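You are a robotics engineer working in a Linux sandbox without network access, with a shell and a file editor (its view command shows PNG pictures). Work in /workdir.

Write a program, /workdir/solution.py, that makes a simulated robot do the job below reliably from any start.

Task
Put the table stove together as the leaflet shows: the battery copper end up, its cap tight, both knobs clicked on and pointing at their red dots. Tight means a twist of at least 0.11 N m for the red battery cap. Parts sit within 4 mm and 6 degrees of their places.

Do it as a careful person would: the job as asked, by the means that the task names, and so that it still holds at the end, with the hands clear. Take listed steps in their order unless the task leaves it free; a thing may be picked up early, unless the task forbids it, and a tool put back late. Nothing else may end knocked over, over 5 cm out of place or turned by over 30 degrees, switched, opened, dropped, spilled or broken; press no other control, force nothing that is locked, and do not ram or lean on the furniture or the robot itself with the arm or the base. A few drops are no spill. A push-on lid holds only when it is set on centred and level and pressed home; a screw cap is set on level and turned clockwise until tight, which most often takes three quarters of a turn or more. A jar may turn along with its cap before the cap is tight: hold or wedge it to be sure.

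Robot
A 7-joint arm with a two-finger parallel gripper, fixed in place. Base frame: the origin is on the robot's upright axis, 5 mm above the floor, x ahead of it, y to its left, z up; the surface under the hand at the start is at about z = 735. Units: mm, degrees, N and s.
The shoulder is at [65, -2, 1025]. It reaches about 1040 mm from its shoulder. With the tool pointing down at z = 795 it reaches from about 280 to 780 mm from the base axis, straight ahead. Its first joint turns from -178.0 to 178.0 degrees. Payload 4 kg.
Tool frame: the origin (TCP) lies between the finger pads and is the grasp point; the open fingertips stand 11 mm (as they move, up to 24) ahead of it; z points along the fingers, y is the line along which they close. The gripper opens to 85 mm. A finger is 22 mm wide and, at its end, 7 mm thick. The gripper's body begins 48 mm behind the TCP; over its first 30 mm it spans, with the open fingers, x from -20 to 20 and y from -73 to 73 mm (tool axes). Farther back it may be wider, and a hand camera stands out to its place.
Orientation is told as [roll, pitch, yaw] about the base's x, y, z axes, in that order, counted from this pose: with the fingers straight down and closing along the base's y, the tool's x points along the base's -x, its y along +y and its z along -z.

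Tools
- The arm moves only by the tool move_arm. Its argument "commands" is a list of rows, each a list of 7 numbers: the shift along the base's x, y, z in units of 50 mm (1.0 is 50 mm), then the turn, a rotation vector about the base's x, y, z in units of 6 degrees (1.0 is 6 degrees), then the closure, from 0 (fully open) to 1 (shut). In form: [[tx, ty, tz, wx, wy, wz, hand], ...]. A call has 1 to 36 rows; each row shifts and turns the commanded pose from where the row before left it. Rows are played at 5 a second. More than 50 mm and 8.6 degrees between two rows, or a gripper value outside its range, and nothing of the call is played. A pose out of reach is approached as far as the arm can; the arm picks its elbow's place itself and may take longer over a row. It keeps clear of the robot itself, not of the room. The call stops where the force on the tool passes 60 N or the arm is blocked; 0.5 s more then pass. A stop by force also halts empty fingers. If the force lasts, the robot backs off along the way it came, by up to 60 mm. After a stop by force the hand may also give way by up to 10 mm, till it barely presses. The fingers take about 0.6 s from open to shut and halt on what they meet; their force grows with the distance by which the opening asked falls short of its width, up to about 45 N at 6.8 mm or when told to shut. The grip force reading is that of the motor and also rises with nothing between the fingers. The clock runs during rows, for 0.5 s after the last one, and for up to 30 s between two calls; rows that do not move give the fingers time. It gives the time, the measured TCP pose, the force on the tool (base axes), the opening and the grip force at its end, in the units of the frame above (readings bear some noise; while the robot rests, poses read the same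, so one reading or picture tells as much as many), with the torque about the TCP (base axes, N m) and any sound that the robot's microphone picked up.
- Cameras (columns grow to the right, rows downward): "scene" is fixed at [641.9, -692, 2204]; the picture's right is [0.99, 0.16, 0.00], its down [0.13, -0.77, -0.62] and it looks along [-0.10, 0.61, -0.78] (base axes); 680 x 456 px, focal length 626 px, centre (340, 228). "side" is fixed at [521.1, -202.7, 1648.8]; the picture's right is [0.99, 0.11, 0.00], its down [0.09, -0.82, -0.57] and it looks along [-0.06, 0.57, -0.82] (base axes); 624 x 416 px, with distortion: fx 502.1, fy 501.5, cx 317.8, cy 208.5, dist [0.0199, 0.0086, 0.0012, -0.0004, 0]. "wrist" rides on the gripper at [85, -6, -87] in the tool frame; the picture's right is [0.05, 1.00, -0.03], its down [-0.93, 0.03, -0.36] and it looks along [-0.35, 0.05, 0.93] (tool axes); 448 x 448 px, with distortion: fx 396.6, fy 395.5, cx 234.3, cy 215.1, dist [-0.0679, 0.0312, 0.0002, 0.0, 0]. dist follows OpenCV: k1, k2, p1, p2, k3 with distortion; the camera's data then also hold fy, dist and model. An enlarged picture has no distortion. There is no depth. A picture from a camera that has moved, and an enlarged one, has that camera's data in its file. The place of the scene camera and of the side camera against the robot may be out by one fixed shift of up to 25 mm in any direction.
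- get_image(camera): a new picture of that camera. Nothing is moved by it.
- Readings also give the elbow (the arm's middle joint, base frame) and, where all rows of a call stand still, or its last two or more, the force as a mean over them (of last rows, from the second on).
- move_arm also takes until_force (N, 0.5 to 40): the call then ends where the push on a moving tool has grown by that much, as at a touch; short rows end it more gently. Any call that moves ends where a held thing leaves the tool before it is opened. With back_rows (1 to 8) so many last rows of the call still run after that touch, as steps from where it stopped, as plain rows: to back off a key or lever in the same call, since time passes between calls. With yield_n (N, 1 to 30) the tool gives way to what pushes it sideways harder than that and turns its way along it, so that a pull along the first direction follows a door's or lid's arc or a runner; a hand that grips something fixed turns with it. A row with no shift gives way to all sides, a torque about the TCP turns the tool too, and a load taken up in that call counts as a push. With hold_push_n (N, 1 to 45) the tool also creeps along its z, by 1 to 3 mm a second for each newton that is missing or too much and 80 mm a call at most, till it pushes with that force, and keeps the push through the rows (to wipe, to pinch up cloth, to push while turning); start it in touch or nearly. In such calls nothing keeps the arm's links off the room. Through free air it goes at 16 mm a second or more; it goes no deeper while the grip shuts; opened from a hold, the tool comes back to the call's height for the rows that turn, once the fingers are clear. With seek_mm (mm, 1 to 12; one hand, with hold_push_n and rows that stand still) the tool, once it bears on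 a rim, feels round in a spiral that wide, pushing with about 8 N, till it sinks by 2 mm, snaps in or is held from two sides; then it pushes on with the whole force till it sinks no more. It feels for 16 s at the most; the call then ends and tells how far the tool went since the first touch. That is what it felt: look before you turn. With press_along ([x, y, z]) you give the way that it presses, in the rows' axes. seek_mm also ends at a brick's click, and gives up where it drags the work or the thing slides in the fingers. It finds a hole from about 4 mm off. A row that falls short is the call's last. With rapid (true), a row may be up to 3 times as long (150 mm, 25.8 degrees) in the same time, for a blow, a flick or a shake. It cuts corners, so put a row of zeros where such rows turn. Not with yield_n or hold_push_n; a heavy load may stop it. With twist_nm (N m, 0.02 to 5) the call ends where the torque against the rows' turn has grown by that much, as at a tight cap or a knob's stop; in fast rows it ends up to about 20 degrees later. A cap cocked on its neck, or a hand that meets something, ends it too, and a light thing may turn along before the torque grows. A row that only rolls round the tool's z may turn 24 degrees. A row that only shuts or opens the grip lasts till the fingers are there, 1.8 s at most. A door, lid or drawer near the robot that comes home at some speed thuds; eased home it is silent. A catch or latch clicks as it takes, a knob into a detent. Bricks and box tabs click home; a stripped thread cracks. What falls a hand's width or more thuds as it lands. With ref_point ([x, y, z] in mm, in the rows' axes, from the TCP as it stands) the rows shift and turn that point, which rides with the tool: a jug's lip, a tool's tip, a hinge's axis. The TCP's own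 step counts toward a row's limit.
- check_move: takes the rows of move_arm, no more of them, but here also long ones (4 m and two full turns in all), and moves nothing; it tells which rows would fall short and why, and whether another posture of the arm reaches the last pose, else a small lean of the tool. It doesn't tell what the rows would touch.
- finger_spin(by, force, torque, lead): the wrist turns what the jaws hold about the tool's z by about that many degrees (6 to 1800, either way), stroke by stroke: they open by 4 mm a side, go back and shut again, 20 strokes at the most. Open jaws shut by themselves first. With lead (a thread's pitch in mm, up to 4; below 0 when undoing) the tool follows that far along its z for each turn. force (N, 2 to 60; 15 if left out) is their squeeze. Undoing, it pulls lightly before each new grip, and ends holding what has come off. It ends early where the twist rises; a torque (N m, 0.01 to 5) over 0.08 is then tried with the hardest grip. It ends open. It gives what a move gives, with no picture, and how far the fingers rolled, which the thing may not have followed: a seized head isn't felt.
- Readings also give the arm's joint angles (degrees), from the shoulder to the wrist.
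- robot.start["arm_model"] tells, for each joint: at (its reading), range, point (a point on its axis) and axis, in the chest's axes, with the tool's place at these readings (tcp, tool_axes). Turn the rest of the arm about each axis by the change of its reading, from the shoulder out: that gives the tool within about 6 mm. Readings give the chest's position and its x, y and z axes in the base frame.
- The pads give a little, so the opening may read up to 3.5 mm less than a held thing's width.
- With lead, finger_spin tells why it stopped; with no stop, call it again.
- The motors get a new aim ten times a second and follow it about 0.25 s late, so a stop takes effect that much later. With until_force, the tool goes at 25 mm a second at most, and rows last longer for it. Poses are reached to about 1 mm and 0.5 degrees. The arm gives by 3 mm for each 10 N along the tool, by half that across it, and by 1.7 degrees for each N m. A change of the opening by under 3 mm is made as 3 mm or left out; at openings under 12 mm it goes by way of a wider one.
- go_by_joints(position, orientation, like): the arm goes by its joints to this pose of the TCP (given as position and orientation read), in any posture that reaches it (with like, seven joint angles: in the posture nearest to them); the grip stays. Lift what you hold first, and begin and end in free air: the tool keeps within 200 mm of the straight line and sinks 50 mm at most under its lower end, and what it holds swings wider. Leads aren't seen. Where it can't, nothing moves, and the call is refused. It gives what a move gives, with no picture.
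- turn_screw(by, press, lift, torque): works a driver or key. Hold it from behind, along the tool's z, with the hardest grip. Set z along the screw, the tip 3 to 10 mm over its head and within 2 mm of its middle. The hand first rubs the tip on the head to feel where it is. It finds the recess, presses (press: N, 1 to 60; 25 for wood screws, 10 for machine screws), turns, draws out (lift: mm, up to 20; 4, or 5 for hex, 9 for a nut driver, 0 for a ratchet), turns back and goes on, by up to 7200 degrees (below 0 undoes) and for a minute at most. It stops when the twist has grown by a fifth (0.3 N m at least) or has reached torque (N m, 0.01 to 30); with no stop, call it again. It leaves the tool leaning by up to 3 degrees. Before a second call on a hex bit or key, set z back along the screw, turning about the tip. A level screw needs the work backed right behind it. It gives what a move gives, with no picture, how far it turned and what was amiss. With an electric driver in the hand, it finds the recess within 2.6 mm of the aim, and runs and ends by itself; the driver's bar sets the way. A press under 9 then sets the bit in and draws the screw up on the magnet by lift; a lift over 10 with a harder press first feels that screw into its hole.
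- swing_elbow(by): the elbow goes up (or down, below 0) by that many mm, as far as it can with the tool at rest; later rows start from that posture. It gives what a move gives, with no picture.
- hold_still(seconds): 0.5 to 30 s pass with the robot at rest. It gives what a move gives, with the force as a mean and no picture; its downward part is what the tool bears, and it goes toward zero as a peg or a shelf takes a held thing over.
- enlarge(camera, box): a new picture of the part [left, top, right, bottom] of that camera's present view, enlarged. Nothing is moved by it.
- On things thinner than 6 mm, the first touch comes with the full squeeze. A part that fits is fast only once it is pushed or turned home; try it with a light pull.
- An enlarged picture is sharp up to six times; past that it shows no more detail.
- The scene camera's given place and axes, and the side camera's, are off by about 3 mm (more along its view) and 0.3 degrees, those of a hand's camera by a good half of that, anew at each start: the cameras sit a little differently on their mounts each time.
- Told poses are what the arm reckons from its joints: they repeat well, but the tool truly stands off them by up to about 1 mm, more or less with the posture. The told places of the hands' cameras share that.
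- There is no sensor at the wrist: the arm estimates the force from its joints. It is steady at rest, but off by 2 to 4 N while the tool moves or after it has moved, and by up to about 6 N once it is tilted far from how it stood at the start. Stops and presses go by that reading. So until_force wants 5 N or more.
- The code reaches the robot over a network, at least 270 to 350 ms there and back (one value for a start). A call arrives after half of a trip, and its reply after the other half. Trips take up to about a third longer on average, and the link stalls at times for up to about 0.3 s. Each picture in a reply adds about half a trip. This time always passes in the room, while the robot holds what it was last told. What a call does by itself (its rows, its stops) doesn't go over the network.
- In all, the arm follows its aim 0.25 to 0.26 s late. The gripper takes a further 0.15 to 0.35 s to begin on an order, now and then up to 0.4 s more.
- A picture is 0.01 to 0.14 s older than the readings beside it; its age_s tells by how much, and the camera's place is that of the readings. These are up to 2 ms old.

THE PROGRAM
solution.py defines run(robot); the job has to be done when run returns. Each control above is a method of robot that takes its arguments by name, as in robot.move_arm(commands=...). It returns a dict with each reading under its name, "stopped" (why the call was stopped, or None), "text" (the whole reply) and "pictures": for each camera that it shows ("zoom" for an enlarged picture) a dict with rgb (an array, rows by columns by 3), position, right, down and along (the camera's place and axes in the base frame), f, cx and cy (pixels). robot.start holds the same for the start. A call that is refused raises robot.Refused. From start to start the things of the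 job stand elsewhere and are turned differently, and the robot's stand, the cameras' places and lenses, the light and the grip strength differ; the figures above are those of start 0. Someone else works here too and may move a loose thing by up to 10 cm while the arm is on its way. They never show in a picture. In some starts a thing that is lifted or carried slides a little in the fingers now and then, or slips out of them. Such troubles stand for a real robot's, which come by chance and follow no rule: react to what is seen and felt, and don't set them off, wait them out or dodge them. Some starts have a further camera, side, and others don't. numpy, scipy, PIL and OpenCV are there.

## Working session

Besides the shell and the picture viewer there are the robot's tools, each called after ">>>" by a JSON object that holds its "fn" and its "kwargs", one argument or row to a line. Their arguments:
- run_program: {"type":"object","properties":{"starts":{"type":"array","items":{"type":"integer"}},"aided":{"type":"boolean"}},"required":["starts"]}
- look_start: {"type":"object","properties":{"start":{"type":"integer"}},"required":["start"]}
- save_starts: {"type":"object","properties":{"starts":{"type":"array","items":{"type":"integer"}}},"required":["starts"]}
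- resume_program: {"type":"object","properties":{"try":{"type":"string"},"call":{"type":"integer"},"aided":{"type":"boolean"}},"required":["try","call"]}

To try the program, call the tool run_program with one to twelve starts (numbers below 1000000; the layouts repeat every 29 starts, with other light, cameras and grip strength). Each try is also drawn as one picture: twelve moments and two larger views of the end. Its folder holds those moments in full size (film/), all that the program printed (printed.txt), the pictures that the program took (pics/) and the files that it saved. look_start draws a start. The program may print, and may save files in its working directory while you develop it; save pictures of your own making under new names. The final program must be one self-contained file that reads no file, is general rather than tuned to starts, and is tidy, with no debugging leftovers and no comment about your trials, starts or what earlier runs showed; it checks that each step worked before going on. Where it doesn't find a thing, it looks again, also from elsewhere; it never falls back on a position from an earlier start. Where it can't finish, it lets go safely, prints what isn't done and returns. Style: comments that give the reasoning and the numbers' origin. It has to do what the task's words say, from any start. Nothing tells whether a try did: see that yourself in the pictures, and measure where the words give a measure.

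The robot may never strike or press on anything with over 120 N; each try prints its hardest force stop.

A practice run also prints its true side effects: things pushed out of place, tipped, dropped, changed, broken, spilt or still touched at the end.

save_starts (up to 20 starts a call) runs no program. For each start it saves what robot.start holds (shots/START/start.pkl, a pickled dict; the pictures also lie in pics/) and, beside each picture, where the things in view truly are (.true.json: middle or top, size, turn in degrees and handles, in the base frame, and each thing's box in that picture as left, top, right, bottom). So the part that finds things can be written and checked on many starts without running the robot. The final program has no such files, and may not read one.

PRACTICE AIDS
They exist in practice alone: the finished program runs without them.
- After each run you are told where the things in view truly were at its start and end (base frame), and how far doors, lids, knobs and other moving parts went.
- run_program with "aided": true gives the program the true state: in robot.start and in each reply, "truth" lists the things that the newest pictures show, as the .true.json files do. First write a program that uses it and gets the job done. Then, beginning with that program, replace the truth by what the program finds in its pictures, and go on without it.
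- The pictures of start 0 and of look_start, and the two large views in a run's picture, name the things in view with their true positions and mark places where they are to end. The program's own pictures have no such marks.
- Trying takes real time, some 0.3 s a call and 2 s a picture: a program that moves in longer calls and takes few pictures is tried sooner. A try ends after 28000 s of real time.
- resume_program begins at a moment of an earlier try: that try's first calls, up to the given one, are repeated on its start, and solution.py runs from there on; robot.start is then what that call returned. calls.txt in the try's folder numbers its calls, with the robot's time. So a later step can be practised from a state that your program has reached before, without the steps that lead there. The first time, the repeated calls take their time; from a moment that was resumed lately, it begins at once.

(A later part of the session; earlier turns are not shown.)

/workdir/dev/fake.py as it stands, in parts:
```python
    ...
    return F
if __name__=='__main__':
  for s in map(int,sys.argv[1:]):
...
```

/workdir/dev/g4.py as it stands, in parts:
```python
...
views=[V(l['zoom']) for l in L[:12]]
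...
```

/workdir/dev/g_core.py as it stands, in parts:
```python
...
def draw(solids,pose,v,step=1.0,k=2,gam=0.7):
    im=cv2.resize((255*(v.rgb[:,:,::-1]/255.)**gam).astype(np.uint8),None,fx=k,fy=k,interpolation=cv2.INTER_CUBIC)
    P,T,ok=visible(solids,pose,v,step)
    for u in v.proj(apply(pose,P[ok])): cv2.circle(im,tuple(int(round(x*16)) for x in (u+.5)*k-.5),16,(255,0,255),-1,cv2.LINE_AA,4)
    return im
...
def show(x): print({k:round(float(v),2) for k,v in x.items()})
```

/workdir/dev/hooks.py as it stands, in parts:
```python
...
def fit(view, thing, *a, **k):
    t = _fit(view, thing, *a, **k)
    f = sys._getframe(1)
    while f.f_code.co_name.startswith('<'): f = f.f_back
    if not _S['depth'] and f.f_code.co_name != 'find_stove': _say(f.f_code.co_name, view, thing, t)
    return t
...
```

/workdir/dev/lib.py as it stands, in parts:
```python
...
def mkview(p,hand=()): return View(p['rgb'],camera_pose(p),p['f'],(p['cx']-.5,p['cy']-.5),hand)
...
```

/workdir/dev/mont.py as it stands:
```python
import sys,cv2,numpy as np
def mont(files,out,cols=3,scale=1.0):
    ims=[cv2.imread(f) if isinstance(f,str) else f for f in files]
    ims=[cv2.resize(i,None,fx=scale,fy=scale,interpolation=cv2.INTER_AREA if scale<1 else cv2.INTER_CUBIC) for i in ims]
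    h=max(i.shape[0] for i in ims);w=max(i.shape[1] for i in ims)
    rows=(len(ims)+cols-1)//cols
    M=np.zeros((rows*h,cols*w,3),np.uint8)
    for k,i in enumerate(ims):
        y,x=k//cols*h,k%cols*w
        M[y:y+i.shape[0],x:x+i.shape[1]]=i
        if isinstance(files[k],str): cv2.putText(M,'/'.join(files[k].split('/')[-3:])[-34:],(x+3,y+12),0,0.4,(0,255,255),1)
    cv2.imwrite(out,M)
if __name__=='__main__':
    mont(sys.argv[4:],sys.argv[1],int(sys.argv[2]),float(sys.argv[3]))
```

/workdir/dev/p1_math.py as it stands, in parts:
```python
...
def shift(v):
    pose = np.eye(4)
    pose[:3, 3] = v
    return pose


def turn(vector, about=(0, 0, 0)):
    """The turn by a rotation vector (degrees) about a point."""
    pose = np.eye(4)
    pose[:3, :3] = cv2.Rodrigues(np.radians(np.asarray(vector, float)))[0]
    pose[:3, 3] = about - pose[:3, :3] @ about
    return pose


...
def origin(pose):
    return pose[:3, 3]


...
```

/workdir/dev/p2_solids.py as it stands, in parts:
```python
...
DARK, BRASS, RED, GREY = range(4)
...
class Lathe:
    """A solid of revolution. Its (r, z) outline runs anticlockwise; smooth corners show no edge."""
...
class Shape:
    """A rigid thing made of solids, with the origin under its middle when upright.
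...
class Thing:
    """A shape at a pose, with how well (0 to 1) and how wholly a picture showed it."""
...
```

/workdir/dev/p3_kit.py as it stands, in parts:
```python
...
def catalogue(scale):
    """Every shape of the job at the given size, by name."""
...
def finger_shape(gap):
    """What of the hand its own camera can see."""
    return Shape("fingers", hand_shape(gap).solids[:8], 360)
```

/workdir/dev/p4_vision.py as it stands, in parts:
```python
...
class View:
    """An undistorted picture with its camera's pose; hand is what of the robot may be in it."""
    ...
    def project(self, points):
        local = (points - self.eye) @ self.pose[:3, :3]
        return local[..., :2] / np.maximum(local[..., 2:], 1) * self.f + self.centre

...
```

```bash
cd /workdir && sed -e "s/stopped in row \([0-9]*\): the force.*/STOP\1/" -e "s/{'mean force.*//" -e 's/ T\[[^]]*\]//' runs/007_start0/printed.txt | cut -c1-210 | head -95
```

```text
   #1 3.7 move_a n15  p[16.9, 569.7, 1165.0] o[-2.8, 20.7, -88.6] F[-0.8, -1.4, -0.1] g85.1/0.1 j[ 4 76  0]  
   #6 9.2 move_a n11  p[309.2, 514.6, 1164.2] o[-2.6, 21.0, -118.6] F[-0.7, -0.3, 0.5] g85.1/0.1 j[15 76  4]  
   #7 10.4 swing_ n0 {'by': 300} p[309.0, 514.5, 1164.3] o[-2.6, 21.0, -118.6] F[-0.8, -0.3, 0.5] g85.1/0.1 j[15 76  4]  {'out of reach, approached as far as the arm can': 'row 1'}
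   #12 16.2 move_a n11  p[531.5, 320.4, 1164.3] o[-2.6, 20.3, -148.5] F[-0.8, 0.6, -0.5] g85.1/0.0 j[26 77  7]  
   #13 17.4 swing_ n0 {'by': 300} p[531.5, 320.5, 1164.3] o[-2.6, 20.3, -148.5] F[-0.8, 0.6, -0.5] g85.1/0.2 j[26 77  7]  {'out of reach, approached as far as the arm can': 'row 1'}
   #18 22.9 move_a n11  p[629.3, 42.1, 1163.7] o[-2.7, 20.8, -178.7] F[-1.6, 1.4, -0.1] g85.1/0.1 j[36 78 10]  
   #19 24.8 swing_ n0 {'by': 300} p[629.2, 42.1, 1164.2] o[-2.7, 20.8, -178.7] F[-1.2, 2.8, -0.3] g85.1/0.1 j[20 76  5]  {'out of reach, approached as far as the arm can': 'row 1'}
> find_stove  #23
  stove [389.2 443.3 798.5] -42.2 1.9s
> measure_stove #23
   #24 33.8 move_a n19  p[342.6, 500.4, 899.9] o[0.0, 0.1, -119.7] F[-2.3, -0.2, 1.9] g85.1/0.0 j[-4 67 -2]  
  v4 search boss q0.79 s1.00 at[354.2 515.  805.3] tilt 0.2  
   #26 36.7 move_a n7  p[453.1, 399.6, 900.6] o[0.0, 0.1, -120.0] F[-1.7, 0.3, -1.0] g85.1/0.0 j[-4 65 12]  
  v5 search boss q0.77 s1.00 at[464.7 415.  804.8] tilt 0.2  
   #28 39.4 move_a n6  p[416.5, 294.3, 895.0] o[0.0, -0.1, -120.4] F[0.9, 0.3, 0.7] g85.1/0.1 j[-5 54 17]  
  v6 search well q0.80 s1.00 at[428.6 307.9 798.9] tilt 3.2  
  v4 measure_stove boss q0.79 s1.00 at[354.2 515.  805.3] tilt 0.1 d[0. 0. 0.] [-0.1 -0.   0. ] 
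  v5 measure_stove boss q0.77 s1.00 at[464.7 415.  804.8] tilt 0.1 d[ 0.  0. -0.] [-0.1  0.   0. ] 
  v6 measure_stove well q0.76 s1.00 at[428.8 308.3 800. ] tilt 0.0 d[0.  0.1 1.1] [ 0. -0.  0.] 
  v4 measure_stove boss q0.79 s1.00 at[354.  514.7 804.2] tilt 0.1 d[-0.1 -0.3 -1.1] [-0.1 -0.  -0. ] 
  v5 measure_stove boss q0.77 s1.00 at[464.6 414.7 803.8] tilt 0.1 d[-0.1 -0.3 -1.1] [-0.1  0.  -0. ] 
  v6 measure_stove well q0.76 s1.00 at[428.7 308.  799. ] tilt 0.0 d[-0.1 -0.4 -1.1] [ 0. -0.  0.] 
  v4 measure_stove boss q0.79 s1.00 at[354.  514.7 804.2] tilt 0.1 d[-0.  0. -0.] [-0.1 -0.   0. ] 
  v5 measure_stove boss q0.77 s1.00 at[464.6 414.7 803.7] tilt 0.1 d[ 0.  0. -0.] [-0.1  0.   0. ] 
  v6 measure_stove well q0.76 s1.00 at[428.7 308.  799. ] tilt 0.0 d[-0. -0. -0.] [ 0. -0.  0.] 
  stove [390.1 443.4 793.5] -42.1 scale 1.0058 level 733.6 [{'name': 'table stove', 'centre': [391.0, 444.0, 775.0], 'size': [306.0, 226.0, 80.0], 'yaw': -42.0, 'tilt': 0, 'foot_top_z': [735.0, 815.0]}]
> list_parts  #29
  14 parts 8.2s [('small burner lid', [562.0, 245.0, 753.0], 0.99, 8), ('drip bowl', [697.0, 192.0, 749.0], 0.97, 0), ('drip bowl', [1.0, 666.0, 750.0], 0.94, 1), ('small flame ring', [580.0, 327.0, 743.0], 0.9
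> do drip bowl #29
   #30 53.1 move_a n18  p[-9.6, 671.8, 916.2] o[-0.1, -0.2, -59.6] F[-0.3, -2.2, -0.8] g85.1/0.0 j[-18  89  19]  
   #31 54.3 swing_ n0 {'by': 300} p[-9.5, 671.7, 916.3] o[-0.1, -0.2, -59.6] F[-0.3, -2.3, -0.7] g85.1/0.0 j[-18  88  19]  {'out of reach, approached as far as the arm can': 'row 1'}
  v7 search drip bowl q0.91 s1.00 at[  1.6 666.6 750.8] tilt 0.9  err[-0.4 -2.4 -0.2] truetilt 0
  v7 search drip bowl q0.15 s0.90 at[122.7 548.6 757. ] tilt 10.7  err[ 120.7 -120.4    6. ] truetilt 0
  v8 search drip bowl q0.92 s1.00 at[  1.6 666.6 751. ] tilt 0.2  err[-0.4 -2.4 -0. ] truetilt 0
  v8 inspect drip bowl q0.92 s1.00 at[  1.6 666.6 751. ] tilt 0.2 d[-0.   0.1  0.2] [0.3 0.6 0. ] err[-0.4 -2.4 -0. ] truetilt 0
> plan  #33
  plan 0.5s ('cost 0.54', 'width 3.0', 'lean pick 20 drop 20', array([53.6,  0. , 30. ]))
   #34 60.0 move_a n8  p[70.6, 667.5, 815.5] o[-20.0, -0.1, -89.7] F[-1.5, 1.0, -0.3] g14.8/0.1 j[-22  75   7]  
   #35 61.8 swing_ n0 {'by': 300} p[70.5, 667.4, 815.5] o[-20.0, -0.1, -89.7] F[-1.3, 0.6, 0.0] g14.8/0.1 j[-21  75   8]  {'out of reach, approached as far as the arm can': 'row 1'}
  v9 pick drip bowl q0.79 s0.93 at[  1.  667.4 751.5] tilt 0.2 d[-0.7  1.   1.2] [-0.2 -0.   0. ] err[-1.  -1.6  0.5] truetilt 0
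   #37 65.3 move_a n3 {'until_force': 7.0} p[54.6, 667.1, 772.9] o[-20.0, 0.1, -90.0] F[-1.3, 0.9, 1.2] g14.8/0.0 j[-20  69   8]  
   #38 66.8 move_a n1  p[53.4, 667.2, 773.4] o[-20.1, 0.1, -90.0] F[-1.1, 1.2, 1.2] g4.9/41.5 j[-20  69   8]  
   #39 68.3 move_a n3  p[54.2, 666.6, 792.7] o[-20.0, 0.1, -90.0] F[0.2, -0.7, -1.8] g4.9/42.3 j[-21  71   7]  
   #40 72.0 move_a n14  p[394.3, 479.0, 878.3] o[-19.9, 0.0, -132.4] F[-1.2, 0.8, 0.4] g4.9/41.8 j[-15  63   5]  
   #41 73.7 swing_ n0 {'by': 300} p[394.5, 478.9, 878.3] o[-19.9, 0.0, -132.3] F[-1.8, 0.2, 0.0] g4.9/41.8 j[ 2 65 14]  {'out of reach, approached as far as the arm can': 'row 1'}
  v10 line_up drip bowl q0.78 s0.80 at[354.9 514.7 854.4] tilt 3.2 d[ 0.  -0.3 -1. ] [-2.2 -2.1 -0. ] err[-1.1 -0.3  0.4] truetilt 3
  v10 line_up boss q0.81 s0.13 at[353.6 515.2 804.2] tilt 0.0 d[-0.4  0.6  0.3] [ 0. -0.  0.] 
   #43 76.1 move_a n4  p[394.1, 478.1, 845.1] o[-23.2, 0.4, -131.9] F[-0.2, 0.9, 0.0] g4.9/41.8 j[-1 61 19]  
  v11 line_up drip bowl q0.77 s0.79 at[353.4 514.8 824.1] tilt 0.2 d[-0.   0.2 -0.3] [-0.2 -0.2 -0. ] err[-1.6 -0.2  0.1] truetilt 0
  v11 line_up boss q0.80 s0.45 at[353.7 515.3 804. ] tilt 0.1 d[ 0.1  0.1 -0.2] [-0.1  0.  -0. ] 
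   #45 78.0 move_a n2  p[394.7, 478.8, 836.9] o[-23.4, 0.1, -131.9] F[-1.2, -0.5, -0.6] g4.9/42.1 j[-1 61 19]  
   #46 81.2 move_a n12 {'until_force': 7.0} p[393.9, 478.8, 821.9] o[-23.5, 0.1, -132.4] F[-2.3, -1.6, 6.0] g4.9/42.3 j[-1 59 20]  
left [-0.5  0.3  0.4]
   #47 83.7 move_a n1  p[393.8, 478.8, 821.9] o[-23.4, 0.1, -132.4] F[-1.7, -0.2, 1.1] g14.8/0.0 j[-1 59 19]  
   #48 85.2 move_a n3  p[406.7, 466.1, 859.9] o[-23.4, 0.1, -132.4] F[-1.4, -1.0, 0.1] g14.8/0.0 j[-1 64 19]  
  v12 do drip bowl q0.76 s0.92 at[353.5 515.4 800.8] tilt 0.3 d[-0.5  0.8  0.2] [-0.2  0.1  0. ] err[-1.5 -0.6 -0.2] truetilt 0
seated [-0.5  0.8  0.2] 0.2532973377838514
> do drip bowl #49
   #50 89.5 move_a n14  p[703.7, 200.8, 914.2] o[0.0, -0.1, -150.0] F[-2.6, 0.5, 0.1] g14.8/0.1 j[13 87 17]  
   #51 90.7 swing_ n0 {'by': 300} p[703.6, 201.0, 914.4] o[0.0, 0.0, -150.0] F[-2.6, 0.5, 0.1] g14.8/0.0 j[13 87 17]  {'out of reach, approached as far as the arm can': 'row 1'}
  v13 search drip bowl q0.82 s1.00 at[697.1 191.  750.9] tilt 0.5  err[-1.9 -1.  -0.1] truetilt 0
  v13 search drip bowl q0.15 s0.81 at[545.5 247.  765.7] tilt 31.8  err[-153.5   55.    14.7] truetilt 0
  v14 search drip bowl q0.85 s1.00 at[697.1 191.  751. ] tilt 0.1  err[-1.9 -1.  -0. ] truetilt 0
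  v14 inspect drip bowl q0.84 s1.00 at[697.1 191.  751. ] tilt 0.1 d[0.  0.  0.1] [-0.2 -0.4  0. ] err[-1.9 -1.   0. ] truetilt 0
> plan  #53
  plan 0.5s ('cost 0.54', 'width 3.0', 'lean pick 20 drop 20', array([ 13.9, -51.8,  30. ]))
   #54 95.2 move_a n7  p[715.4, 124.5, 815.0] o[-19.9, 0.3, -165.0] F[-1.2, -1.5, -1.0] g14.8/0.1 j[ 8 79 21]  
  v15 pick drip bowl q0.88 s0.92 at[697.2 191.9 751.1] tilt 0.2 d[0.2 1.  0.8] [-0.1  0.1 -0. ] err[-1.8 -0.1  0.1] truetilt 0
   #56 98.7 move_a n3 {'until_force': 7.0} p[710.1, 140.4, 773.4] o[-19.8, -0.2, -165.0] F[0.2, -1.2, 1.5] g14.8/0.2 j[ 7 74 21]  
   #57 100.3 move_a n1  p[710.3, 140.4, 774.0] o[-20.0, -0.2, -165.0] F[0.3, -0.5, 2.0] g4.9/42.2 j[ 7 74 21]  
   #58 101.7 move_a n3  p[709.6, 140.4, 793.9] o[-19.8, -0.2, -164.9] F[-0.4, 0.9, -1.4] g4.9/41.6 j[ 7 76 21]  
   #59 105.3 move_a n13  p[494.3, 369.9, 878.4] o[-20.1, 0.1, -147.1] F[-0.3, -1.8, -1.6] g4.9/42.0 j[ 2 63 15]  
  v16 line_up drip bowl q0.77 s0.82 at[465.5 414.7 853.2] tilt 3.0 d[ 0.3 -0.3 -2.4] [-2.4 -1.8 -0. ] err[-1.5 -0.3  0.2] truetilt 3
  v16 line_up boss q0.80 s0.13 at[464.7 415.  804.5] tilt 0.0 d[0.1 0.4 0.5] [ 0. -0. -0.] 
   #61 107.6 move_a n4  p[494.7, 369.5, 846.1] o[-22.9, -0.3, -147.1] F[-0.6, 0.3, -1.7] g4.9/42.0 j[ 0 60 19]  
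  v17 line_up drip bowl q0.83 s0.80 at[464.6 415.4 824.1] tilt 0.2 d[-0.5  0.3  0.5] [-0.1 -0.1  0. ] err[-1.4  0.4  0.1] truetilt 0
  v17 line_up boss q0.79 s0.46 at[464.7 415.5 804.3] tilt 0.1 d[-0.   0.5 -0.1] [-0.1  0.  -0. ] 
   #63 109.5 move_a n2  p[493.9, 369.3, 838.3] o[-23.3, -0.1, -147.1] F[-2.1, 0.0, -0.8] g4.9/42.0 j[ 0 59 20]  
   #64 112.8 move_a n12 {'until_force': 7.0} p[494.9, 370.1, 822.9] o[-23.3, -0.3, -146.9] F[-2.7, 0.0, 5.7] g4.9/42.1 j[-1 58 20]  
left [0.1 0.6 0.1]
   #65 114.7 move_a n1  p[494.8, 370.0, 822.9] o[-23.3, -0.3, -146.9] F[-2.0, -0.4, 1.0] g14.8/0.0 j[-1 58 20]  
   #66 116.2 move_a n3  p[505.2, 354.2, 861.1] o[-23.3, -0.3, -147.0] F[-0.2, -0.5, -0.4] g14.8/0.1 j[ 0 63 20]  
  v18 do drip bowl q0.81 s0.92 at[464.7 415.6 800.6] tilt 0.3 d[ 0.1  0.9 -0. ] [-0.2  0.1  0. ] err[-1.3 -0.4 -0.4] truetilt 0
seated [ 0.1  0.9 -0. ] 0.2832168633295241
> do large burner head #67
   #68 120.7 move_a n14  p[300.4, 703.5, 903.6] o[5.4, 13.9, -89.5] F[-1.5, 1.1, -0.8] g14.8/0.1 j[ 2 66 19]  
  v19 search large burner head q0.74 s1.00 at[321.5 732.7 736.6] tilt 4.0  err[ 0.5 -2.3 -7.4] truetilt 0
  v19 search large burner head q0.22 s1.00 at[442.7 745.8 758.2] tilt 24.5  err[121.7  10.8  14.2] truetilt 0
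  v20 inspect large burner head q0.95 s1.00 at[320.8 733.4 742.5] tilt 0.6 d[-0.7  0.7  5.9] [ 2.   2.9 -0. ] err[-0.2 -1.6 -1.5] truetilt 0
> plan  #70
  plan 0.2s ('cost 0.52', 'width 53.6', 'lean pick 12 drop 12', array([-0. , -0.8, 24.7]))
   #71 125.8 move_a n7  p[321.1, 723.6, 802.0] o[-0.1, 12.1, -89.9] F[-1.9, 1.1, 0.0] g65.4/0.1 j[-1 69 23]  
  v21 pick large burner head q0.81 s1.00 at[320.6 733.7 742.8] tilt 0.6 d[-0.2  0.3 -0. ] [-0.6 -0.2  0. ] err[-0.4 -1.3 -1.2] truetilt 0
   #73 129.3 move_a n3 {'until_force': 7.0} p[321.0, 732.7, 758.3] o[-0.1, 12.2, -89.9] F[-1.8, -0.8, -0.4] g65.4/0.0 j[-1 67 23]  
   #74 131.5 move_a n1  p[320.8, 732.8, 758.6] o[-0.1, 12.2, -89.9] F[-1.7, -0.8, -0.6] g51.7/44.9 j[-1 67 23]  
```

View /workdir/runs/007_start0/film.png

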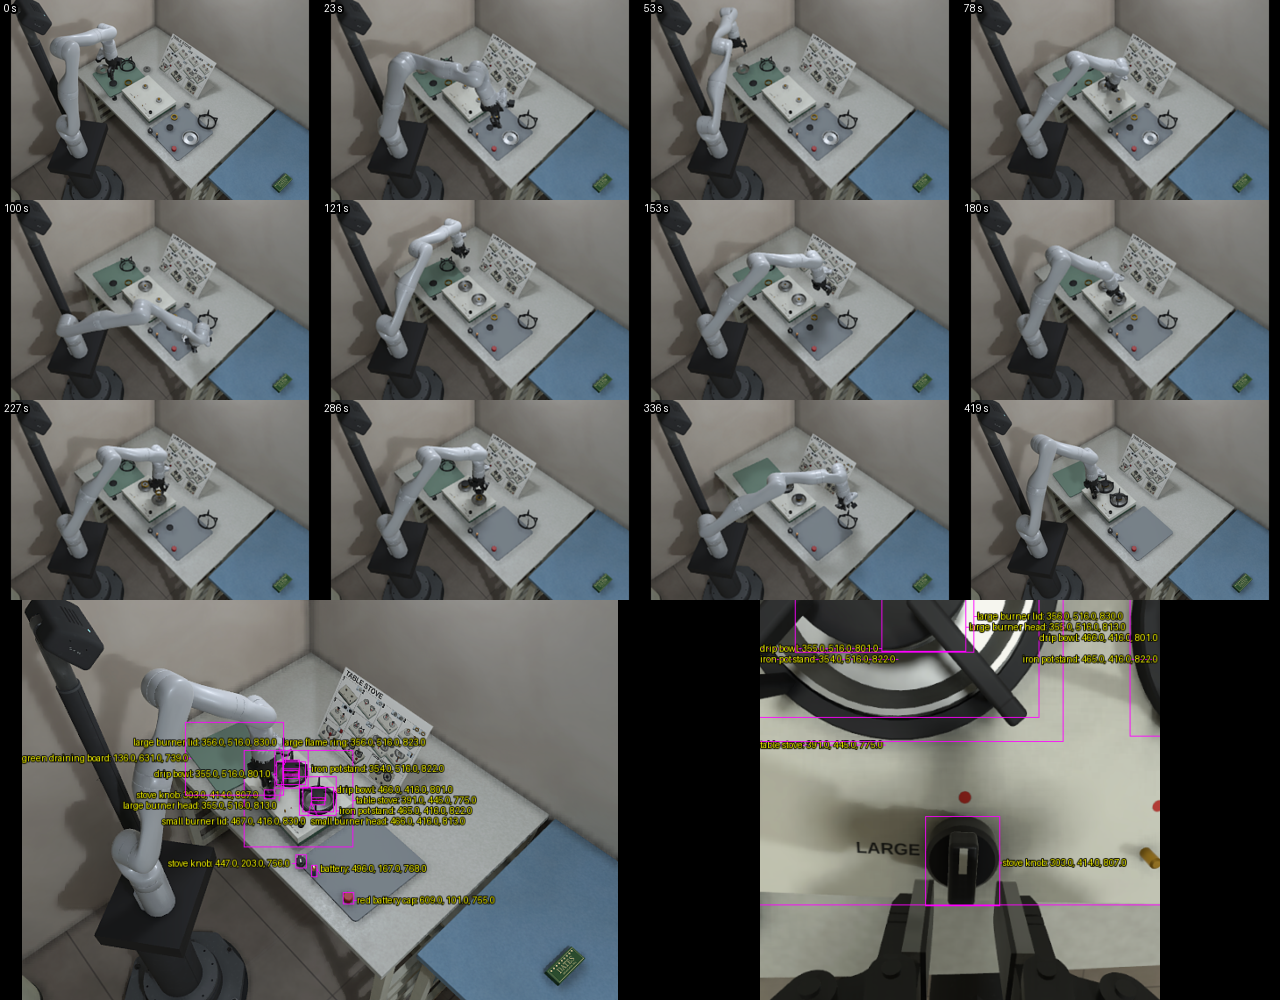

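```bash
cd /workdir && cat > dev/show.sh <<'E'
#!/bin/bash
# show.sh run-glob [grep pattern]
sed -e "s/stopped in row \([0-9]*\): the force on the tool changed.*/STOP\1/" -e "s/{'mean force': \[[^]]*\]}//" -e "s/{'until_force': 7.0}/UF/" -e 's/move_a //' -e 's/, / /g' /workdir/runs/$1/printed.txt | grep -E "${2:-.}" | cut -c1-${3:-170}
E
chmod +x dev/show.sh; dev/show.sh 007_start0 'line_up|left|seated| pick |UF|> do' | sed 's/ T\[[^]]*\]//' | grep -v 'n3 UF' | tail -n +21
```

```text
> do large burner head #67
  plan 0.2s ('cost 0.52' 'width 53.6' 'lean pick 12 drop 12' array([-0.  -0.8 24.7]))
  v21 pick large burner head q0.81 s1.00 at[320.6 733.7 742.8] tilt 0.6 d[-0.2  0.3 -0. ] [-0.6 -0.2  0. ] err[-0.4 -1.3 -1.2] truetilt 0
  v22 line_up large burner head q0.73 s0.95 at[352.6 515.4 869.1] tilt 0.9 d[-0.3  0.7 -0.6] [-0.6 -0.1 -0. ] err[-0.4 -0.6 -0.9] truetilt 1
  v22 line_up boss q0.81 s0.36 at[354.3 514.7 804. ] tilt 0.0 d[0.4 0.1 0. ] [ 0. -0.  0.] 
  v23 line_up large burner head q0.67 s0.95 at[355.2 514.1 837.6] tilt 0.1 d[-0.  -0.2  0.7] [0.1 0.  0. ] err[-0.8 -0.9 -0.4] truetilt 0
  v23 line_up boss q0.66 s0.17 at[354.2 514.4 803.8] tilt 0.1 d[-0.1 -0.3 -0.2] [ 0. -0.  0.] 
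   #81 144.4 n13 UF p[354.2 513.2 827.5] o[0.0 12.4 -102.0] F[-0.7 -1.4 4.9] g51.7/45.1 j[-1 39 24]  
left [-0.1  0.2  0. ]
seated [ 0.5 -0.7 -0.4] 0.44967169319727907
> do small burner head #84
  plan 0.2s ('cost 1.24' 'width 42.1' 'lean pick 3 drop 18' array([-4.2 -4.2 27.1]))
  v27 pick small burner head q0.75 s1.00 at[652.5 441.9 748.5] tilt 16.8 d[-0.1  0.6  0.5] [-0.5  0.5 -0. ] err[-1.5 -1.1 -0.5] truetilt 16
  v28 line_up small burner head q0.75 s0.99 at[464.8 414.4 867.5] tilt 0.1 d[-0.2  0.2 -1.2] [ 0.1  0.3 -0. ] err[-1.2 -0.6 -0.5] truetilt 0
  v28 line_up boss q0.75 s0.41 at[464.8 414.6 804.2] tilt 0.0 d[ 0.3 -0.1  0.3] [-0. -0.  0.] 
  v29 line_up small burner head q0.74 s0.99 at[464.7 415.2 838. ] tilt 0.1 d[0.2 0.3 0.6] [ 0.1 -0.1 -0. ] err[-1.3 -0.8 -1. ] truetilt 0
  v29 line_up boss q0.78 s0.38 at[464.9 415.  803.9] tilt 0.0 d[ 0.1  0.4 -0.4] [-0.  0. -0.] 
   #98 175.8 n13 UF p[463.0 409.3 830.5] o[0.4 18.0 -117.3] F[-2.3 -0.7 5.1] g42.2/44.7 j[-2 27 29]  
left [ 0.9  0.1 -0.2]
seated [ 1.  0. -1.] 0.37731392747459974
> do large flame ring #101
  plan 0.4s ('cost 0.00' 'width 53.6' 'lean pick 0 drop 0' array([ 0.  -0.  23.3]))
  v33 pick large flame ring q0.77 s1.00 at[218.4 571.  749.4] tilt 0.3 d[-0.   0.4  0.5] [-0.3 -0.2 -0. ] err[-0.6 -2.  -0.6] truetilt 0
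  v34 line_up large flame ring q0.86 s0.94 at[353.3 515.1 872.1] tilt 0.3 d[-0.9  0.6  0.4] [-0.2  0.   0. ] err[-0.7 -0.9 -0.9] truetilt 0
  v34 line_up large burner head q0.67 s0.75 at[354.4 513.9 811.8] tilt 0.1 d[ 0.4 -0.8 -0.4] [-0.1  0.  -0. ] err[-0.6 -1.1 -1.2] truetilt 0
  v35 line_up large flame ring q0.85 s0.96 at[354.2 513.9 841. ] tilt 0.3 d[ 0.3 -0.1  0.7] [ 0.  -0.1 -0. ] err[-0.8 -1.1  0. ] truetilt 1
  v35 line_up large burner head q0.61 s0.69 at[354.3 513.9 812. ] tilt 0.2 d[-0.   0.   0.2] [-0.1 -0.   0. ] err[-0.7 -1.1 -1. ] truetilt 0
   #115 205.2 n9 UF p[355.8 513.9 839.1] o[-0.1 0.5 -87.3] F[-1.7 -1.2 6.5] g53.2/45.1 j[-3 60 31]  
left [0.8 0.5 0.4]
seated [ 1.  -0.1 -0.2] 0.45348120372675593
> do small flame ring #118
  plan 0.4s ('cost 0.00' 'width 42.1' 'lean pick 0 drop 0' array([-0.  -0.  25.1]))
  v39 pick small flame ring q0.76 s1.00 at[579.8 327.9 749.4] tilt 0.3 d[-0.   0.8  0.6] [-0.3  0.   0. ] err[-1.2 -1.1 -0.6] truetilt 0
  v40 line_up small flame ring q0.81 s0.93 at[463.7 414.3 872.5] tilt 0.3 d[-0.4 -0.6 -0.3] [-0.   0.3  0. ] err[-0.3 -0.7 -0.5] truetilt 0
  v40 line_up small burner head q0.75 s0.78 at[465.6 414.1 811.8] tilt 0.0 d[ 1.1 -0.6 -0.4] [-0.  0.  0.] err[-0.4 -1.9 -1.2] truetilt 0
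  v41 line_up small flame ring q0.88 s0.92 at[465.8 413.8 840.5] tilt 0.2 d[-0.1 -0.1  0.4] [-0.1 -0.1 -0. ] err[-1.2 -1.2 -0.5] truetilt 0
  v41 line_up small burner head q0.80 s0.65 at[465.6 414.1 811.9] tilt 0.1 d[-0.1  0.1  0. ] [-0.1  0.  -0. ] err[-0.4 -1.9 -1.1] truetilt 0
   #132 234.2 n9 UF p[466.4 414.7 841.6] o[0.0 0.0 -102.3] F[-1.7 1.5 0.1] g41.4/44.6 j[ 0 60 32] STOP9
left [ 0.4 -0.   0.3]
seated [ 1.5 -0.2 -0.2] 0.26069556919346576
> do large burner lid #135
  plan 0.4s ('cost 0.00' 'width 55.1' 'lean pick 0 drop 0' array([-0.   0.  26.1]))
  v45 pick large burner lid q0.84 s1.00 at[114.3 546.4 749.7] tilt 0.7 d[-0.2  0.6  0.2] [ 0.7  0.  -0. ] err[-0.7 -1.6 -1.3] truetilt 0
  v46 line_up large burner lid q0.69 s0.95 at[354.  514.5 878.5] tilt 0.6 d[-0.5  0.6  0. ] [ 0.4 -0.1  0. ] err[-1.  -0.5 -1.5] truetilt 0
  v46 line_up large flame ring q0.58 s0.63 at[355.  514.6 822.3] tilt 0.0 d[ 1.1 -0.  -0.2] [-0. -0. -0.] err[-1.  -1.4 -0.7] truetilt 0
  v47 line_up large burner lid q0.69 s0.94 at[355.  514.6 848.7] tilt 0.2 d[-0.2 -0.  -0.2] [0.2 0.  0. ] err[-1.  -1.4 -1.3] truetilt 1
  v47 line_up large flame ring q0.65 s0.45 at[355.1 514.4 822.3] tilt 0.1 d[ 0.  -0.1 -0. ] [-0.  0. -0.] err[-0.9 -1.6 -0.7] truetilt 0
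   #149 264.1 n10 UF p[355.9 514.5 848.5] o[-0.2 -0.4 -87.3] F[-0.9 -1.1 -1.2] g55.1/43.9 j[-4 63 30] STOP10
left [0.1 0.4 0.5]
seated [ 1.5  0.3 -0.2] 0.9353703662342137
> do small burner lid #152
  plan 0.4s ('cost 0.00' 'width 43.7' 'lean pick 0 drop 0' array([ 0.   0.  27.9]))
  v51 pick small burner lid q0.88 s1.00 at[563.1 245.6 749.8] tilt 1.0 d[0.4 1.  0.3] [ 0.8 -0.6  0. ] err[-0.9 -0.4 -1.2] truetilt 0
  v52 line_up small burner lid q0.64 s0.97 at[463.4 414.2 879.2] tilt 1.0 d[-0.7 -0.9 -0.9] [ 0.8  0.3 -0. ] err[-0.6 -0.8 -1.8] truetilt 0
  v52 line_up small flame ring q0.56 s0.80 at[465.6 414.4 822.4] tilt 0.0 d[ 1.  -0.3 -0.1] [-0.  0. -0.] err[-1.4 -1.6 -0.6] truetilt 0
  v53 line_up small burner lid q0.71 s0.94 at[466.1 414.2 848.1] tilt 0.1 d[0.1 0.5 0.2] [-0.  -0.1  0. ] err[-0.9 -0.8 -0.9] truetilt 1
  v53 line_up small flame ring q0.62 s0.52 at[465.8 414.4 822.2] tilt 0.0 d[ 0.2 -0.  -0.2] [ 0. -0. -0.] err[-1.2 -1.6 -0.8] truetilt 0
   #166 293.1 n10 UF p[466.6 415.6 850.7] o[0.8 -0.7 -102.1] F[-1.6 -0.5 1.3] g44.1/44.6 j[ 0 61 31] STOP10
left [0.2 0.5 0.3]
seated [1.5 0.2 0.3] 1.1475267791102297
> do pot stand #169
  plan 0.1s ('cost 0.00' 'width 5.0' 'lean pick 0 drop 0' array([-34.9 -34.9  59.4]))
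  v57 pick pot stand q0.65 s0.97 at[170.  740.7 771.3] tilt 0.5 d[-1.6  1.   0.3] [-0.4 -0.3  0.2] err[-1.  -1.3 -0.7] truetilt 0
  v58 line_up pot stand q0.63 s0.80 at[354.2 515.2 880.8] tilt 0.3 d[0.3 0.2 0.1] [-0.4  0.1  0.1] err[-0.8  0.2 -1.2] truetilt 1
  v58 line_up drip bowl q0.24 s0.94 at[353.4 515.5 800.3] tilt 0.0 d[-0.6  0.9 -0.3] [-0.  0. -0.] err[-1.6 -0.5 -0.7] truetilt 0
  v59 line_up pot stand q0.66 s0.80 at[353.9 515.7 849.3] tilt 0.3 d[0.2 0.2 0.3] [-0.  0.  0.] err[-1.1  0.7 -0.7] truetilt 1
  v59 line_up drip bowl q0.27 s0.90 at[353.6 515.7 800.3] tilt 0.0 d[ 0.2  0.2 -0. ] [-0.  0. -0.] err[-1.4 -0.3 -0.7] truetilt 0
   #184 328.1 n14 UF p[303.5 513.0 852.6] o[-0.3 0.1 -177.5] F[-1.4 0.8 -2.4] g5.7/43.9 j[ 11  59 -55] STOP14
left [-0.4  0.4  0.6]
seated [-0.8  0.9 -0.8] 0.5424982639432705
> do pot stand #187
  plan 0.0s ('cost 0.41' 'width 5.0' 'lean pick 14 drop 18' array([-35.4  35.4  59.8]))
  v63 pick pot stand q0.66 s1.00 at[791.3 336.4 768.1] tilt 7.0 d[-1.  -0.4  0.2] [-0.8 -0.7 -0.1] err[-1.7  0.4 -0.9] truetilt 7
  v64 line_up pot stand q0.69 s0.85 at[466.9 414.7 880.9] tilt 1.0 d[ 1.   0.6 -0.1] [-0.7  0.9  0. ] err[-1.1  0.7 -1.1] truetilt 0
  v64 line_up drip bowl q0.55 s0.91 at[464.9 415.7 800. ] tilt 0.0 d[ 0.3  1.  -0.6] [ 0. -0.  0.] err[-1.1 -0.3 -1. ] truetilt 0
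  v65 line_up pot stand q0.71 s0.86 at[464.6 415.4 848.7] tilt 0.1 d[0.5 0.1 0.3] [ 0.1 -0.1 -0. ] err[-0.4  0.4 -1.3] truetilt 1
  v65 line_up drip bowl q0.56 s0.90 at[465.3 415.7 799.8] tilt 0.0 d[ 0.4  0.  -0.1] [ 0. -0. -0.] err[-0.7 -0.3 -1.2] truetilt 0
   #204 365.2 n14 UF p[412.5 412.7 852.5] o[-0.5 18.8 -177.0] F[-0.4 0.1 -0.6] g5.7/44.0 j[ 16  35 -60] STOP14
left [-0.9  0.5  1. ]
seated [-0.5  1.2 -0.9] 0.4676698209803805
> do knob #207
  plan 0.1s ('cost 0.00' 'width 11.2' 'lean pick 0 drop 0' array([ 0.   0.  38.4]))
  v69 pick knob q0.85 s1.00 at[157.2 424.8 746.5] tilt 0.3 d[2.6 0.4 0.6] [ 0.2 -0.2  0.3] err[ 1.2 -0.2 -0.5] truetilt 0
  v70 line_up knob q0.82 s0.63 at[302.7 412.2 861.5] tilt 0.6 d[-0.7  0.3  0.1] [-0.1 -0.3 -0.7] err[-1.3 -0.8 -1.5] truetilt 1
  v70 line_up spindle q0.46 s1.00 at[300.8 411.9 796.5] tilt 0.1 d[-1.  -0.6 -2.7] [-0.1  0.1  0. ] 
  v71 line_up knob q0.78 s0.67 at[300.9 411.7 829.1] tilt 0.2 d[ 0.2 -0.   0.4] [-0.1  0.3  0.1] err[-1.1 -1.3 -0.9] truetilt 0
  v71 line_up spindle q0.00 s0.00 at[300.7 411.7 796.6] tilt 0.1 d[-0.1 -0.2  0.1] [-0.  0.  0.] 
   #223 406.7 n12 UF p[300.6 410.8 842.1] o[-0.1 -0.1 -131.5] F[0.2 -0.7 0.9] g11.8/44.7 j[17 48  1] STOP6
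left [-0.6 -0.6 12.4]
left [-0.6 -0.7 12.4]
left [-0.6 -0.7 12.4]
left [0.6 0.9 1.9]
left [0.6 0.9 1.7]
```

```bash
cd /workdir/dev && cat > ov.py <<'E'
# ov.py run views... -> /tmp/ov.png   (overlay of last fit per shape; suffix r = raw)
from lib import *
def load(run):
    return pickle.load(open(glob.glob(f'/workdir/runs/{run}*/log.pkl')[0],'rb'))
def getview(L,n):
    d=L['views'][n]; return View(cv2.imdecode(d['png'],1),d['pose'],d['f'],d['centre'],[Thing(finger_shape(round(d['gap'])),d['tool'])])
def getfits(L,n):
    c1=catalogue(1.); out={}
    for f in L['fits']:
        if f['view']==n and (f['tag']!='search' or f['name'] not in out): out[f['name']]=Thing(catalogue(f['h']/c1[f['name']].height)[f['name']],f['pose'],f['q'])
    return list(out.values())
if __name__=='__main__':
    L=load(sys.argv[1]); ims=[]
    for a in sys.argv[2:]:
        n=int(a.rstrip('r')); v=getview(L,n); im=draw(v,[] if a[-1]=='r' else getfits(L,n),k=1 if len(sys.argv)>4 or v.size[0]>500 else 1.5)
        cv2.putText(im,a,(5,18),0,.6,(0,255,0),2); ims.append(im)
    mont(ims,'/tmp/ov.png',min(3,len(ims)) if len(ims)!=4 else 2,1)
E
python3 ov.py 007 70r 71 6r 46 58 10; sed -n 1,200p g4.py | head -40; grep -n "def gfit" -A28 g_core.py g_solids.py | cut -c1-220
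```

```text
from g_core import *
L=pickle.load(open('/workdir/runs/006_start0/log.pkl','rb'))
views=[V(l['zoom']) for l in L[:12]]
x=dict(x=390.9,y=443.5,z=795.83,yaw=-42,bx=74.1,by=28.5,br=19.1,bh=9.4,bc=2,bd=2,jr=7.5,jh=20.8,jc=1.9,jd=1.9,sx=44.5,sy=-81.6,sr=2.8,sh=11,sc=.9,sd=.9,wx=118.5,wy=-74,wr=10.3,wi=8.6,wh=12,dy=-57,dr=2.5)
for j in range(6): x[f'c{j}']=[.65,-.5,0,0,0,-.2][j]
for i in range(8):
    for j in range(3): x[f'p{i}{j}']=0
def build(x):
    g=type('g',(),x); so=[]
    for sg in(1,):
        so+=[Lathe(GREY,[(0,0),(g.br,0),(g.br,g.bh-g.bd),(g.br-g.bc,g.bh),(0,g.bh)],(sg*g.bx,g.by)),
             Lathe(BRASS,[(0,g.bh),(g.jr,g.bh),(g.jr,g.jh-g.jd),(g.jr-g.jc,g.jh),(0,g.jh)],(sg*g.bx,g.by)),
             Lathe(BRASS,[(0,0),(g.sr,0),(g.sr,g.sh-g.sd),(g.sr-g.sc,g.sh),(0,g.sh)],(sg*g.sx,g.sy)),
             Lathe(RED,[(0,0),(g.dr,0),(0,.05)],(sg*g.sx,g.dy))]
    so.append(Lathe(DARK,[(g.wi,0),(g.wr,0),(g.wr,g.wh),(g.wi,g.wh)],(g.wx,g.wy),smooth=(0,)))
    po=shift([g.x,g.y,g.z])@turn(Z*g.yaw)
    return [(so,po,shift([x[f'p{k//3*2+(k%3==2)}{j}'] for j in range(3)])@v.told@fixm([x[f'c{i}'] for i in range(6)])) for k,v in enumerate(views)]
cs=[k for k in x if k[0]=='c']+['x','y','z','yaw']; ps=[k for k in x if k[0]=='p']
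x,w,r=gfit(build,x,cs,views,[1,1,.7,.7,.5,.5,.3,.3],.7,prior=.3);show({k:x[k] for k in cs});print(w,r)
x,w,r=gfit(build,x,ps,views,[.5,.5,.3,.3,.2],.7,prior=1);print(w,r)
free=[k for k in x if k not in cs+['bx','by','sx','sy']]
x,w,r=gfit(build,x,free,views,[.3,.3,.2,.2,.2,.15,.15],.7,prior=1); show(x);print(w,r)
B=build(x); ims=[draw(*B[i][:2],views[i],gam=.5) for i in (0,3,4)]
F=fixm([x[f'c{i}'] for i in range(6)])
for l in L[12:20]:
    v=V(l['zoom']); Tt=shift(l['p']);Tt[:3,:3]=l['R']@np.diag([-1,1,-1]); gap=l['gap']
    tip=11+np.sqrt(57.5**2-(gap/2-5.5)**2)-44
    def b2(x):
        g=type('g',(),x)
        return [([Box(DARK,(-g.w,g.y+s*g.g,g.tip-37.5),(g.w,g.y+s*(g.g+g.t),g.tip)) for s in(-1,1)],Tt,v.told@F)]
    y,w,r=gfit(b2,dict(w=11,y=0,g=gap/2,tip=tip,t=4),['y','g','tip','t'],[v],[1,1,.7,.5,.5,.3]); print(gap,round(tip,2),round(w,2),end=' ');show(y)
    if gap in(85.1,42.6,8.4): ims.append(draw(*b2(y)[0][:2],v,gam=.5))
mont(ims,'/tmp/a.png',3,0.65)
for l in L[20:23]:
    v=V(l['zoom']); print('ppm',v.f/norm(l['p']+l['R']@[0,0,70]-origin(v.pose)),v.proj(l['p']),v.proj(l['p']+l['R']@[0,0,100]),v.proj(l['p']+l['R']@[-85,-6,87]))
g_core.py:41:def gfit(build,x,free,views,sigs,step=0.7,prior=0.02):
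g_core.py-42-    """build(x)-> list per view of (solids,pose,campose). Points are tied to parameters by nearest neighbours."""
g_core.py-43-    from scipy.spatial import cKDTree
g_core.py-44-    x=dict(x)
g_core.py-45-    for sg in sigs:
g_core.py-46-        B=build(x); Bd={k:build({**x,k:x[k]+0.01}) for k in free}; J=[];R=[];W=[]
g_core.py-47-        for i,v in enumerate(views):
g_core.py-48-            so,po,v.pose=B[i]
g_core.py-49-            P,T,ok=visible(so,po,v,step); P=P[ok];T=T[ok]
g_core.py-50-            if len(P)==0: continue
g_core.py-51-            uv=v.proj(apply(po,P)); t=unit(v.proj(apply(po,P+0.01*T))-uv); n=t[:,::-1]*[1,-1]
g_core.py-52-            ppm=v.f/norm(apply(po,P).mean(0)-origin(v.pose))
g_core.py-53-            off,w=v.measure(uv,n,max(sg*ppm,1.0)); cols=[]
g_core.py-54-            eye=apply(inverse(po),origin(v.pose))
g_core.py-55-            for k in free:
g_core.py-56-                s2,p2,c2=Bd[k][i]
g_core.py-57-                P2=np.vstack([s.edges(eye,step)[0] for s in s2]); dd,j=cKDTree(P2).query(P); P2=np.where(dd[:,None]<0.03,P2[j],P)
g_core.py-58-                cols.append(((v.proj(apply(p2,P2),c2)-uv)*n).sum(1)/0.01/ppm)
g_core.py-59-            J.append(np.array(cols).T);R.append(off/ppm);W.append(w)
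g_core.py-60-        J=np.vstack(J);R=np.hstack(R);W=np.hstack(W)
g_core.py-61-        d=np.linalg.solve(J.T@(J*W[:,None])+prior*np.eye(len(free)),J.T@(W*R))
g_core.py-62-        for k,e in zip(free,d): x[k]+=e
g_core.py-63-    return x,W.mean(),np.sqrt((W*R*R).sum()/W.sum())
g_core.py-64-def show(x): print({k:round(float(v),2) for k,v in x.items()})
```

View /tmp/ov.png

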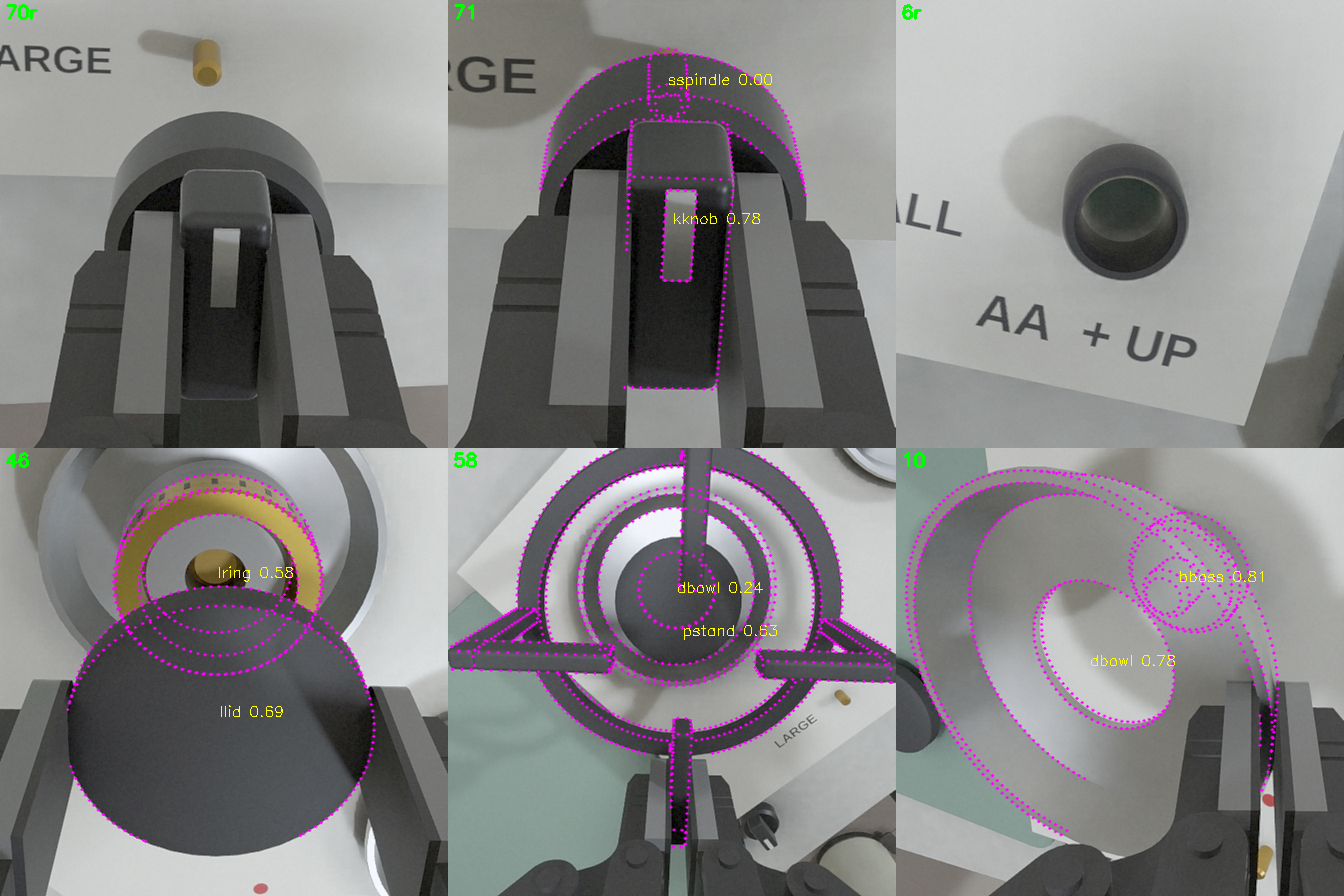

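```bash
cd /workdir/dev && export OMP_NUM_THREADS=1 OPENBLAS_NUM_THREADS=1; cat > t2.py <<'E'
from ov import *
L=load('007'); v=getview(L,70); k=1.0058
kn=getfits(L,70)[0]
L6=pickle.load(open('/workdir/runs/006_start0/log.pkl','rb'))
S=shift([390.1,443.4,793.5])@turn(-42.1*Z)
V=[(v,S@shift([-44.5*k,-81.6*k,0]))]+[(mkview(L6[i]['zoom']),S@shift([44.5*k,-81.6*k,0])) for i in (1,4,7,10)]
for h in (9.5,10,10.5,11,11.4,12):
  for r,c in ((2.85,.95),(3.0,1.2),(2.85,1.2)):
    sh=Shape('sp',[Lathe(BRASS,[(0,0),(r,0),(r,h-c),(r-c,h),(0,h)],(),k)])
    F=[fit(w,Thing(sh,P),(2.5,2.5,.3),.2) for w,P in V]
    print(h,r,c,np.array([f.quality for f in F]),origin(F[0].pose)-origin(V[0][1]))
sh=catalogue(k)['spindle']
ims=[]
for w,P in V:
    f=fit(w,Thing(sh,P),(2.5,2.5,.3),.2); im=draw(w,[f],k=3,label=False); c=(w.project(f.middle)*3).astype(int); ims.append(cv2.getRectSubPix(im,(360,360),tuple(map(float,c))))
mont(ims,'/tmp/ov.png',5,.7)
V=[(getview(L,6),S@shift([118.7*k,-74*k,0]))]+[(mkview(L6[i]['zoom']),S@shift([118.7*k,-74*k,0])) for i in (0,3,6,9)]
for h in (10.5,11,11.5,12,12.5):
  for r,ri in ((10.3,8.5),(10.45,8.55),(10.2,8.5)):
    sh=Shape('sp',[Lathe(DARK,[(ri,0),(r,0),(r,h),(ri,h)],[0],k)])
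    F=[fit(w,Thing(sh,P),(2.5,2.5,.3),.2) for w,P in V]
    print(h,r,ri,np.array([f.quality for f in F]),origin(F[0].pose)-origin(V[0][1]))
E
python3 t2.py
```

```text
9.5 2.85 0.95 [0.38 0.   0.75 0.47 0.39] [-0.7  -0.21  0.03]
9.5 3.0 1.2 [0.3  0.   0.5  0.32 0.5 ] [-0.72 -0.25 -0.13]
9.5 2.85 1.2 [0.32 0.   0.49 0.43 0.39] [-0.7  -0.21  0.07]
10 2.85 0.95 [0.35 0.   0.69 0.54 0.61] [-0.49  0.06  0.06]
10 3.0 1.2 [0.33 0.   0.46 0.31 0.49] [-0.58 -0.07 -0.16]
10 2.85 1.2 [0.32 0.   0.63 0.49 0.37] [-0.48  0.07  0.11]
10.5 2.85 0.95 [0.44 0.   0.75 0.54 0.67] [-0.39  0.18 -0.  ]
10.5 3.0 1.2 [0.27 0.   0.53 0.38 0.43] [-0.51  0.02 -0.25]
10.5 2.85 1.2 [0.44 0.   0.65 0.47 0.62] [-0.38  0.19  0.04]
11 2.85 0.95 [0.46 0.   0.87 0.56 0.73] [-0.32  0.27 -0.08]
11 3.0 1.2 [0.26 0.   0.59 0.4  0.45] [-0.45  0.11 -0.33]
11 2.85 1.2 [0.44 0.   0.81 0.53 0.68] [-0.31  0.28 -0.05]
11.4 2.85 0.95 [0.45 0.   0.72 0.55 0.61] [-0.27  0.34 -0.15]
11.4 3.0 1.2 [0.3  0.   0.5  0.29 0.46] [-0.4   0.17 -0.36]
11.4 2.85 1.2 [0.42 0.   0.8  0.52 0.67] [-0.26  0.34 -0.13]
12 2.85 0.95 [0.28 0.   0.73 0.44 0.6 ] [-0.09  0.56 -0.18]
12 3.0 1.2 [0.27 0.   0.4  0.27 0.47] [-0.07  0.56 -0.3 ]
12 2.85 1.2 [0.27 0.   0.7  0.41 0.56] [-0.1   0.55 -0.17]
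10.5 10.3 8.5 [0.72 0.55 0.48 0.82 0.53] [-0.09 -0.08  0.43]
10.5 10.45 8.55 [0.73 0.61 0.46 0.82 0.51] [-0.19 -0.36 -0.18]
10.5 10.2 8.5 [0.67 0.59 0.49 0.74 0.59] [-0.08 -0.03  0.72]
11 10.3 8.5 [0.76 0.64 0.49 0.84 0.59] [-0.09 -0.08  0.17]
11 10.45 8.55 [0.72 0.65 0.55 0.82 0.61] [-0.18 -0.33 -0.26]
11 10.2 8.5 [0.73 0.59 0.5  0.78 0.59] [-0.04  0.06  0.54]
11.5 10.3 8.5 [0.76 0.68 0.6  0.83 0.68] [-0.08 -0.07 -0.07]
11.5 10.45 8.55 [0.69 0.67 0.62 0.8  0.66] [-0.17 -0.3  -0.31]
11.5 10.2 8.5 [0.76 0.67 0.59 0.8  0.71] [-0.04  0.05  0.22]
12 10.3 8.5 [0.73 0.64 0.55 0.81 0.62] [-0.07 -0.06 -0.27]
12 10.45 8.55 [0.66 0.6  0.53 0.76 0.57] [-0.16 -0.28 -0.48]
12 10.2 8.5 [0.76 0.66 0.59 0.79 0.67] [-0.04  0.04 -0.1 ]
12.5 10.3 8.5 [0.68 0.6  0.51 0.78 0.59] [-0.09 -0.09 -0.34]
12.5 10.45 8.55 [0.59 0.57 0.49 0.72 0.55] [-0.21 -0.38 -0.24]
12.5 10.2 8.5 [0.73 0.61 0.54 0.77 0.63] [-0.04  0.05 -0.33]
```

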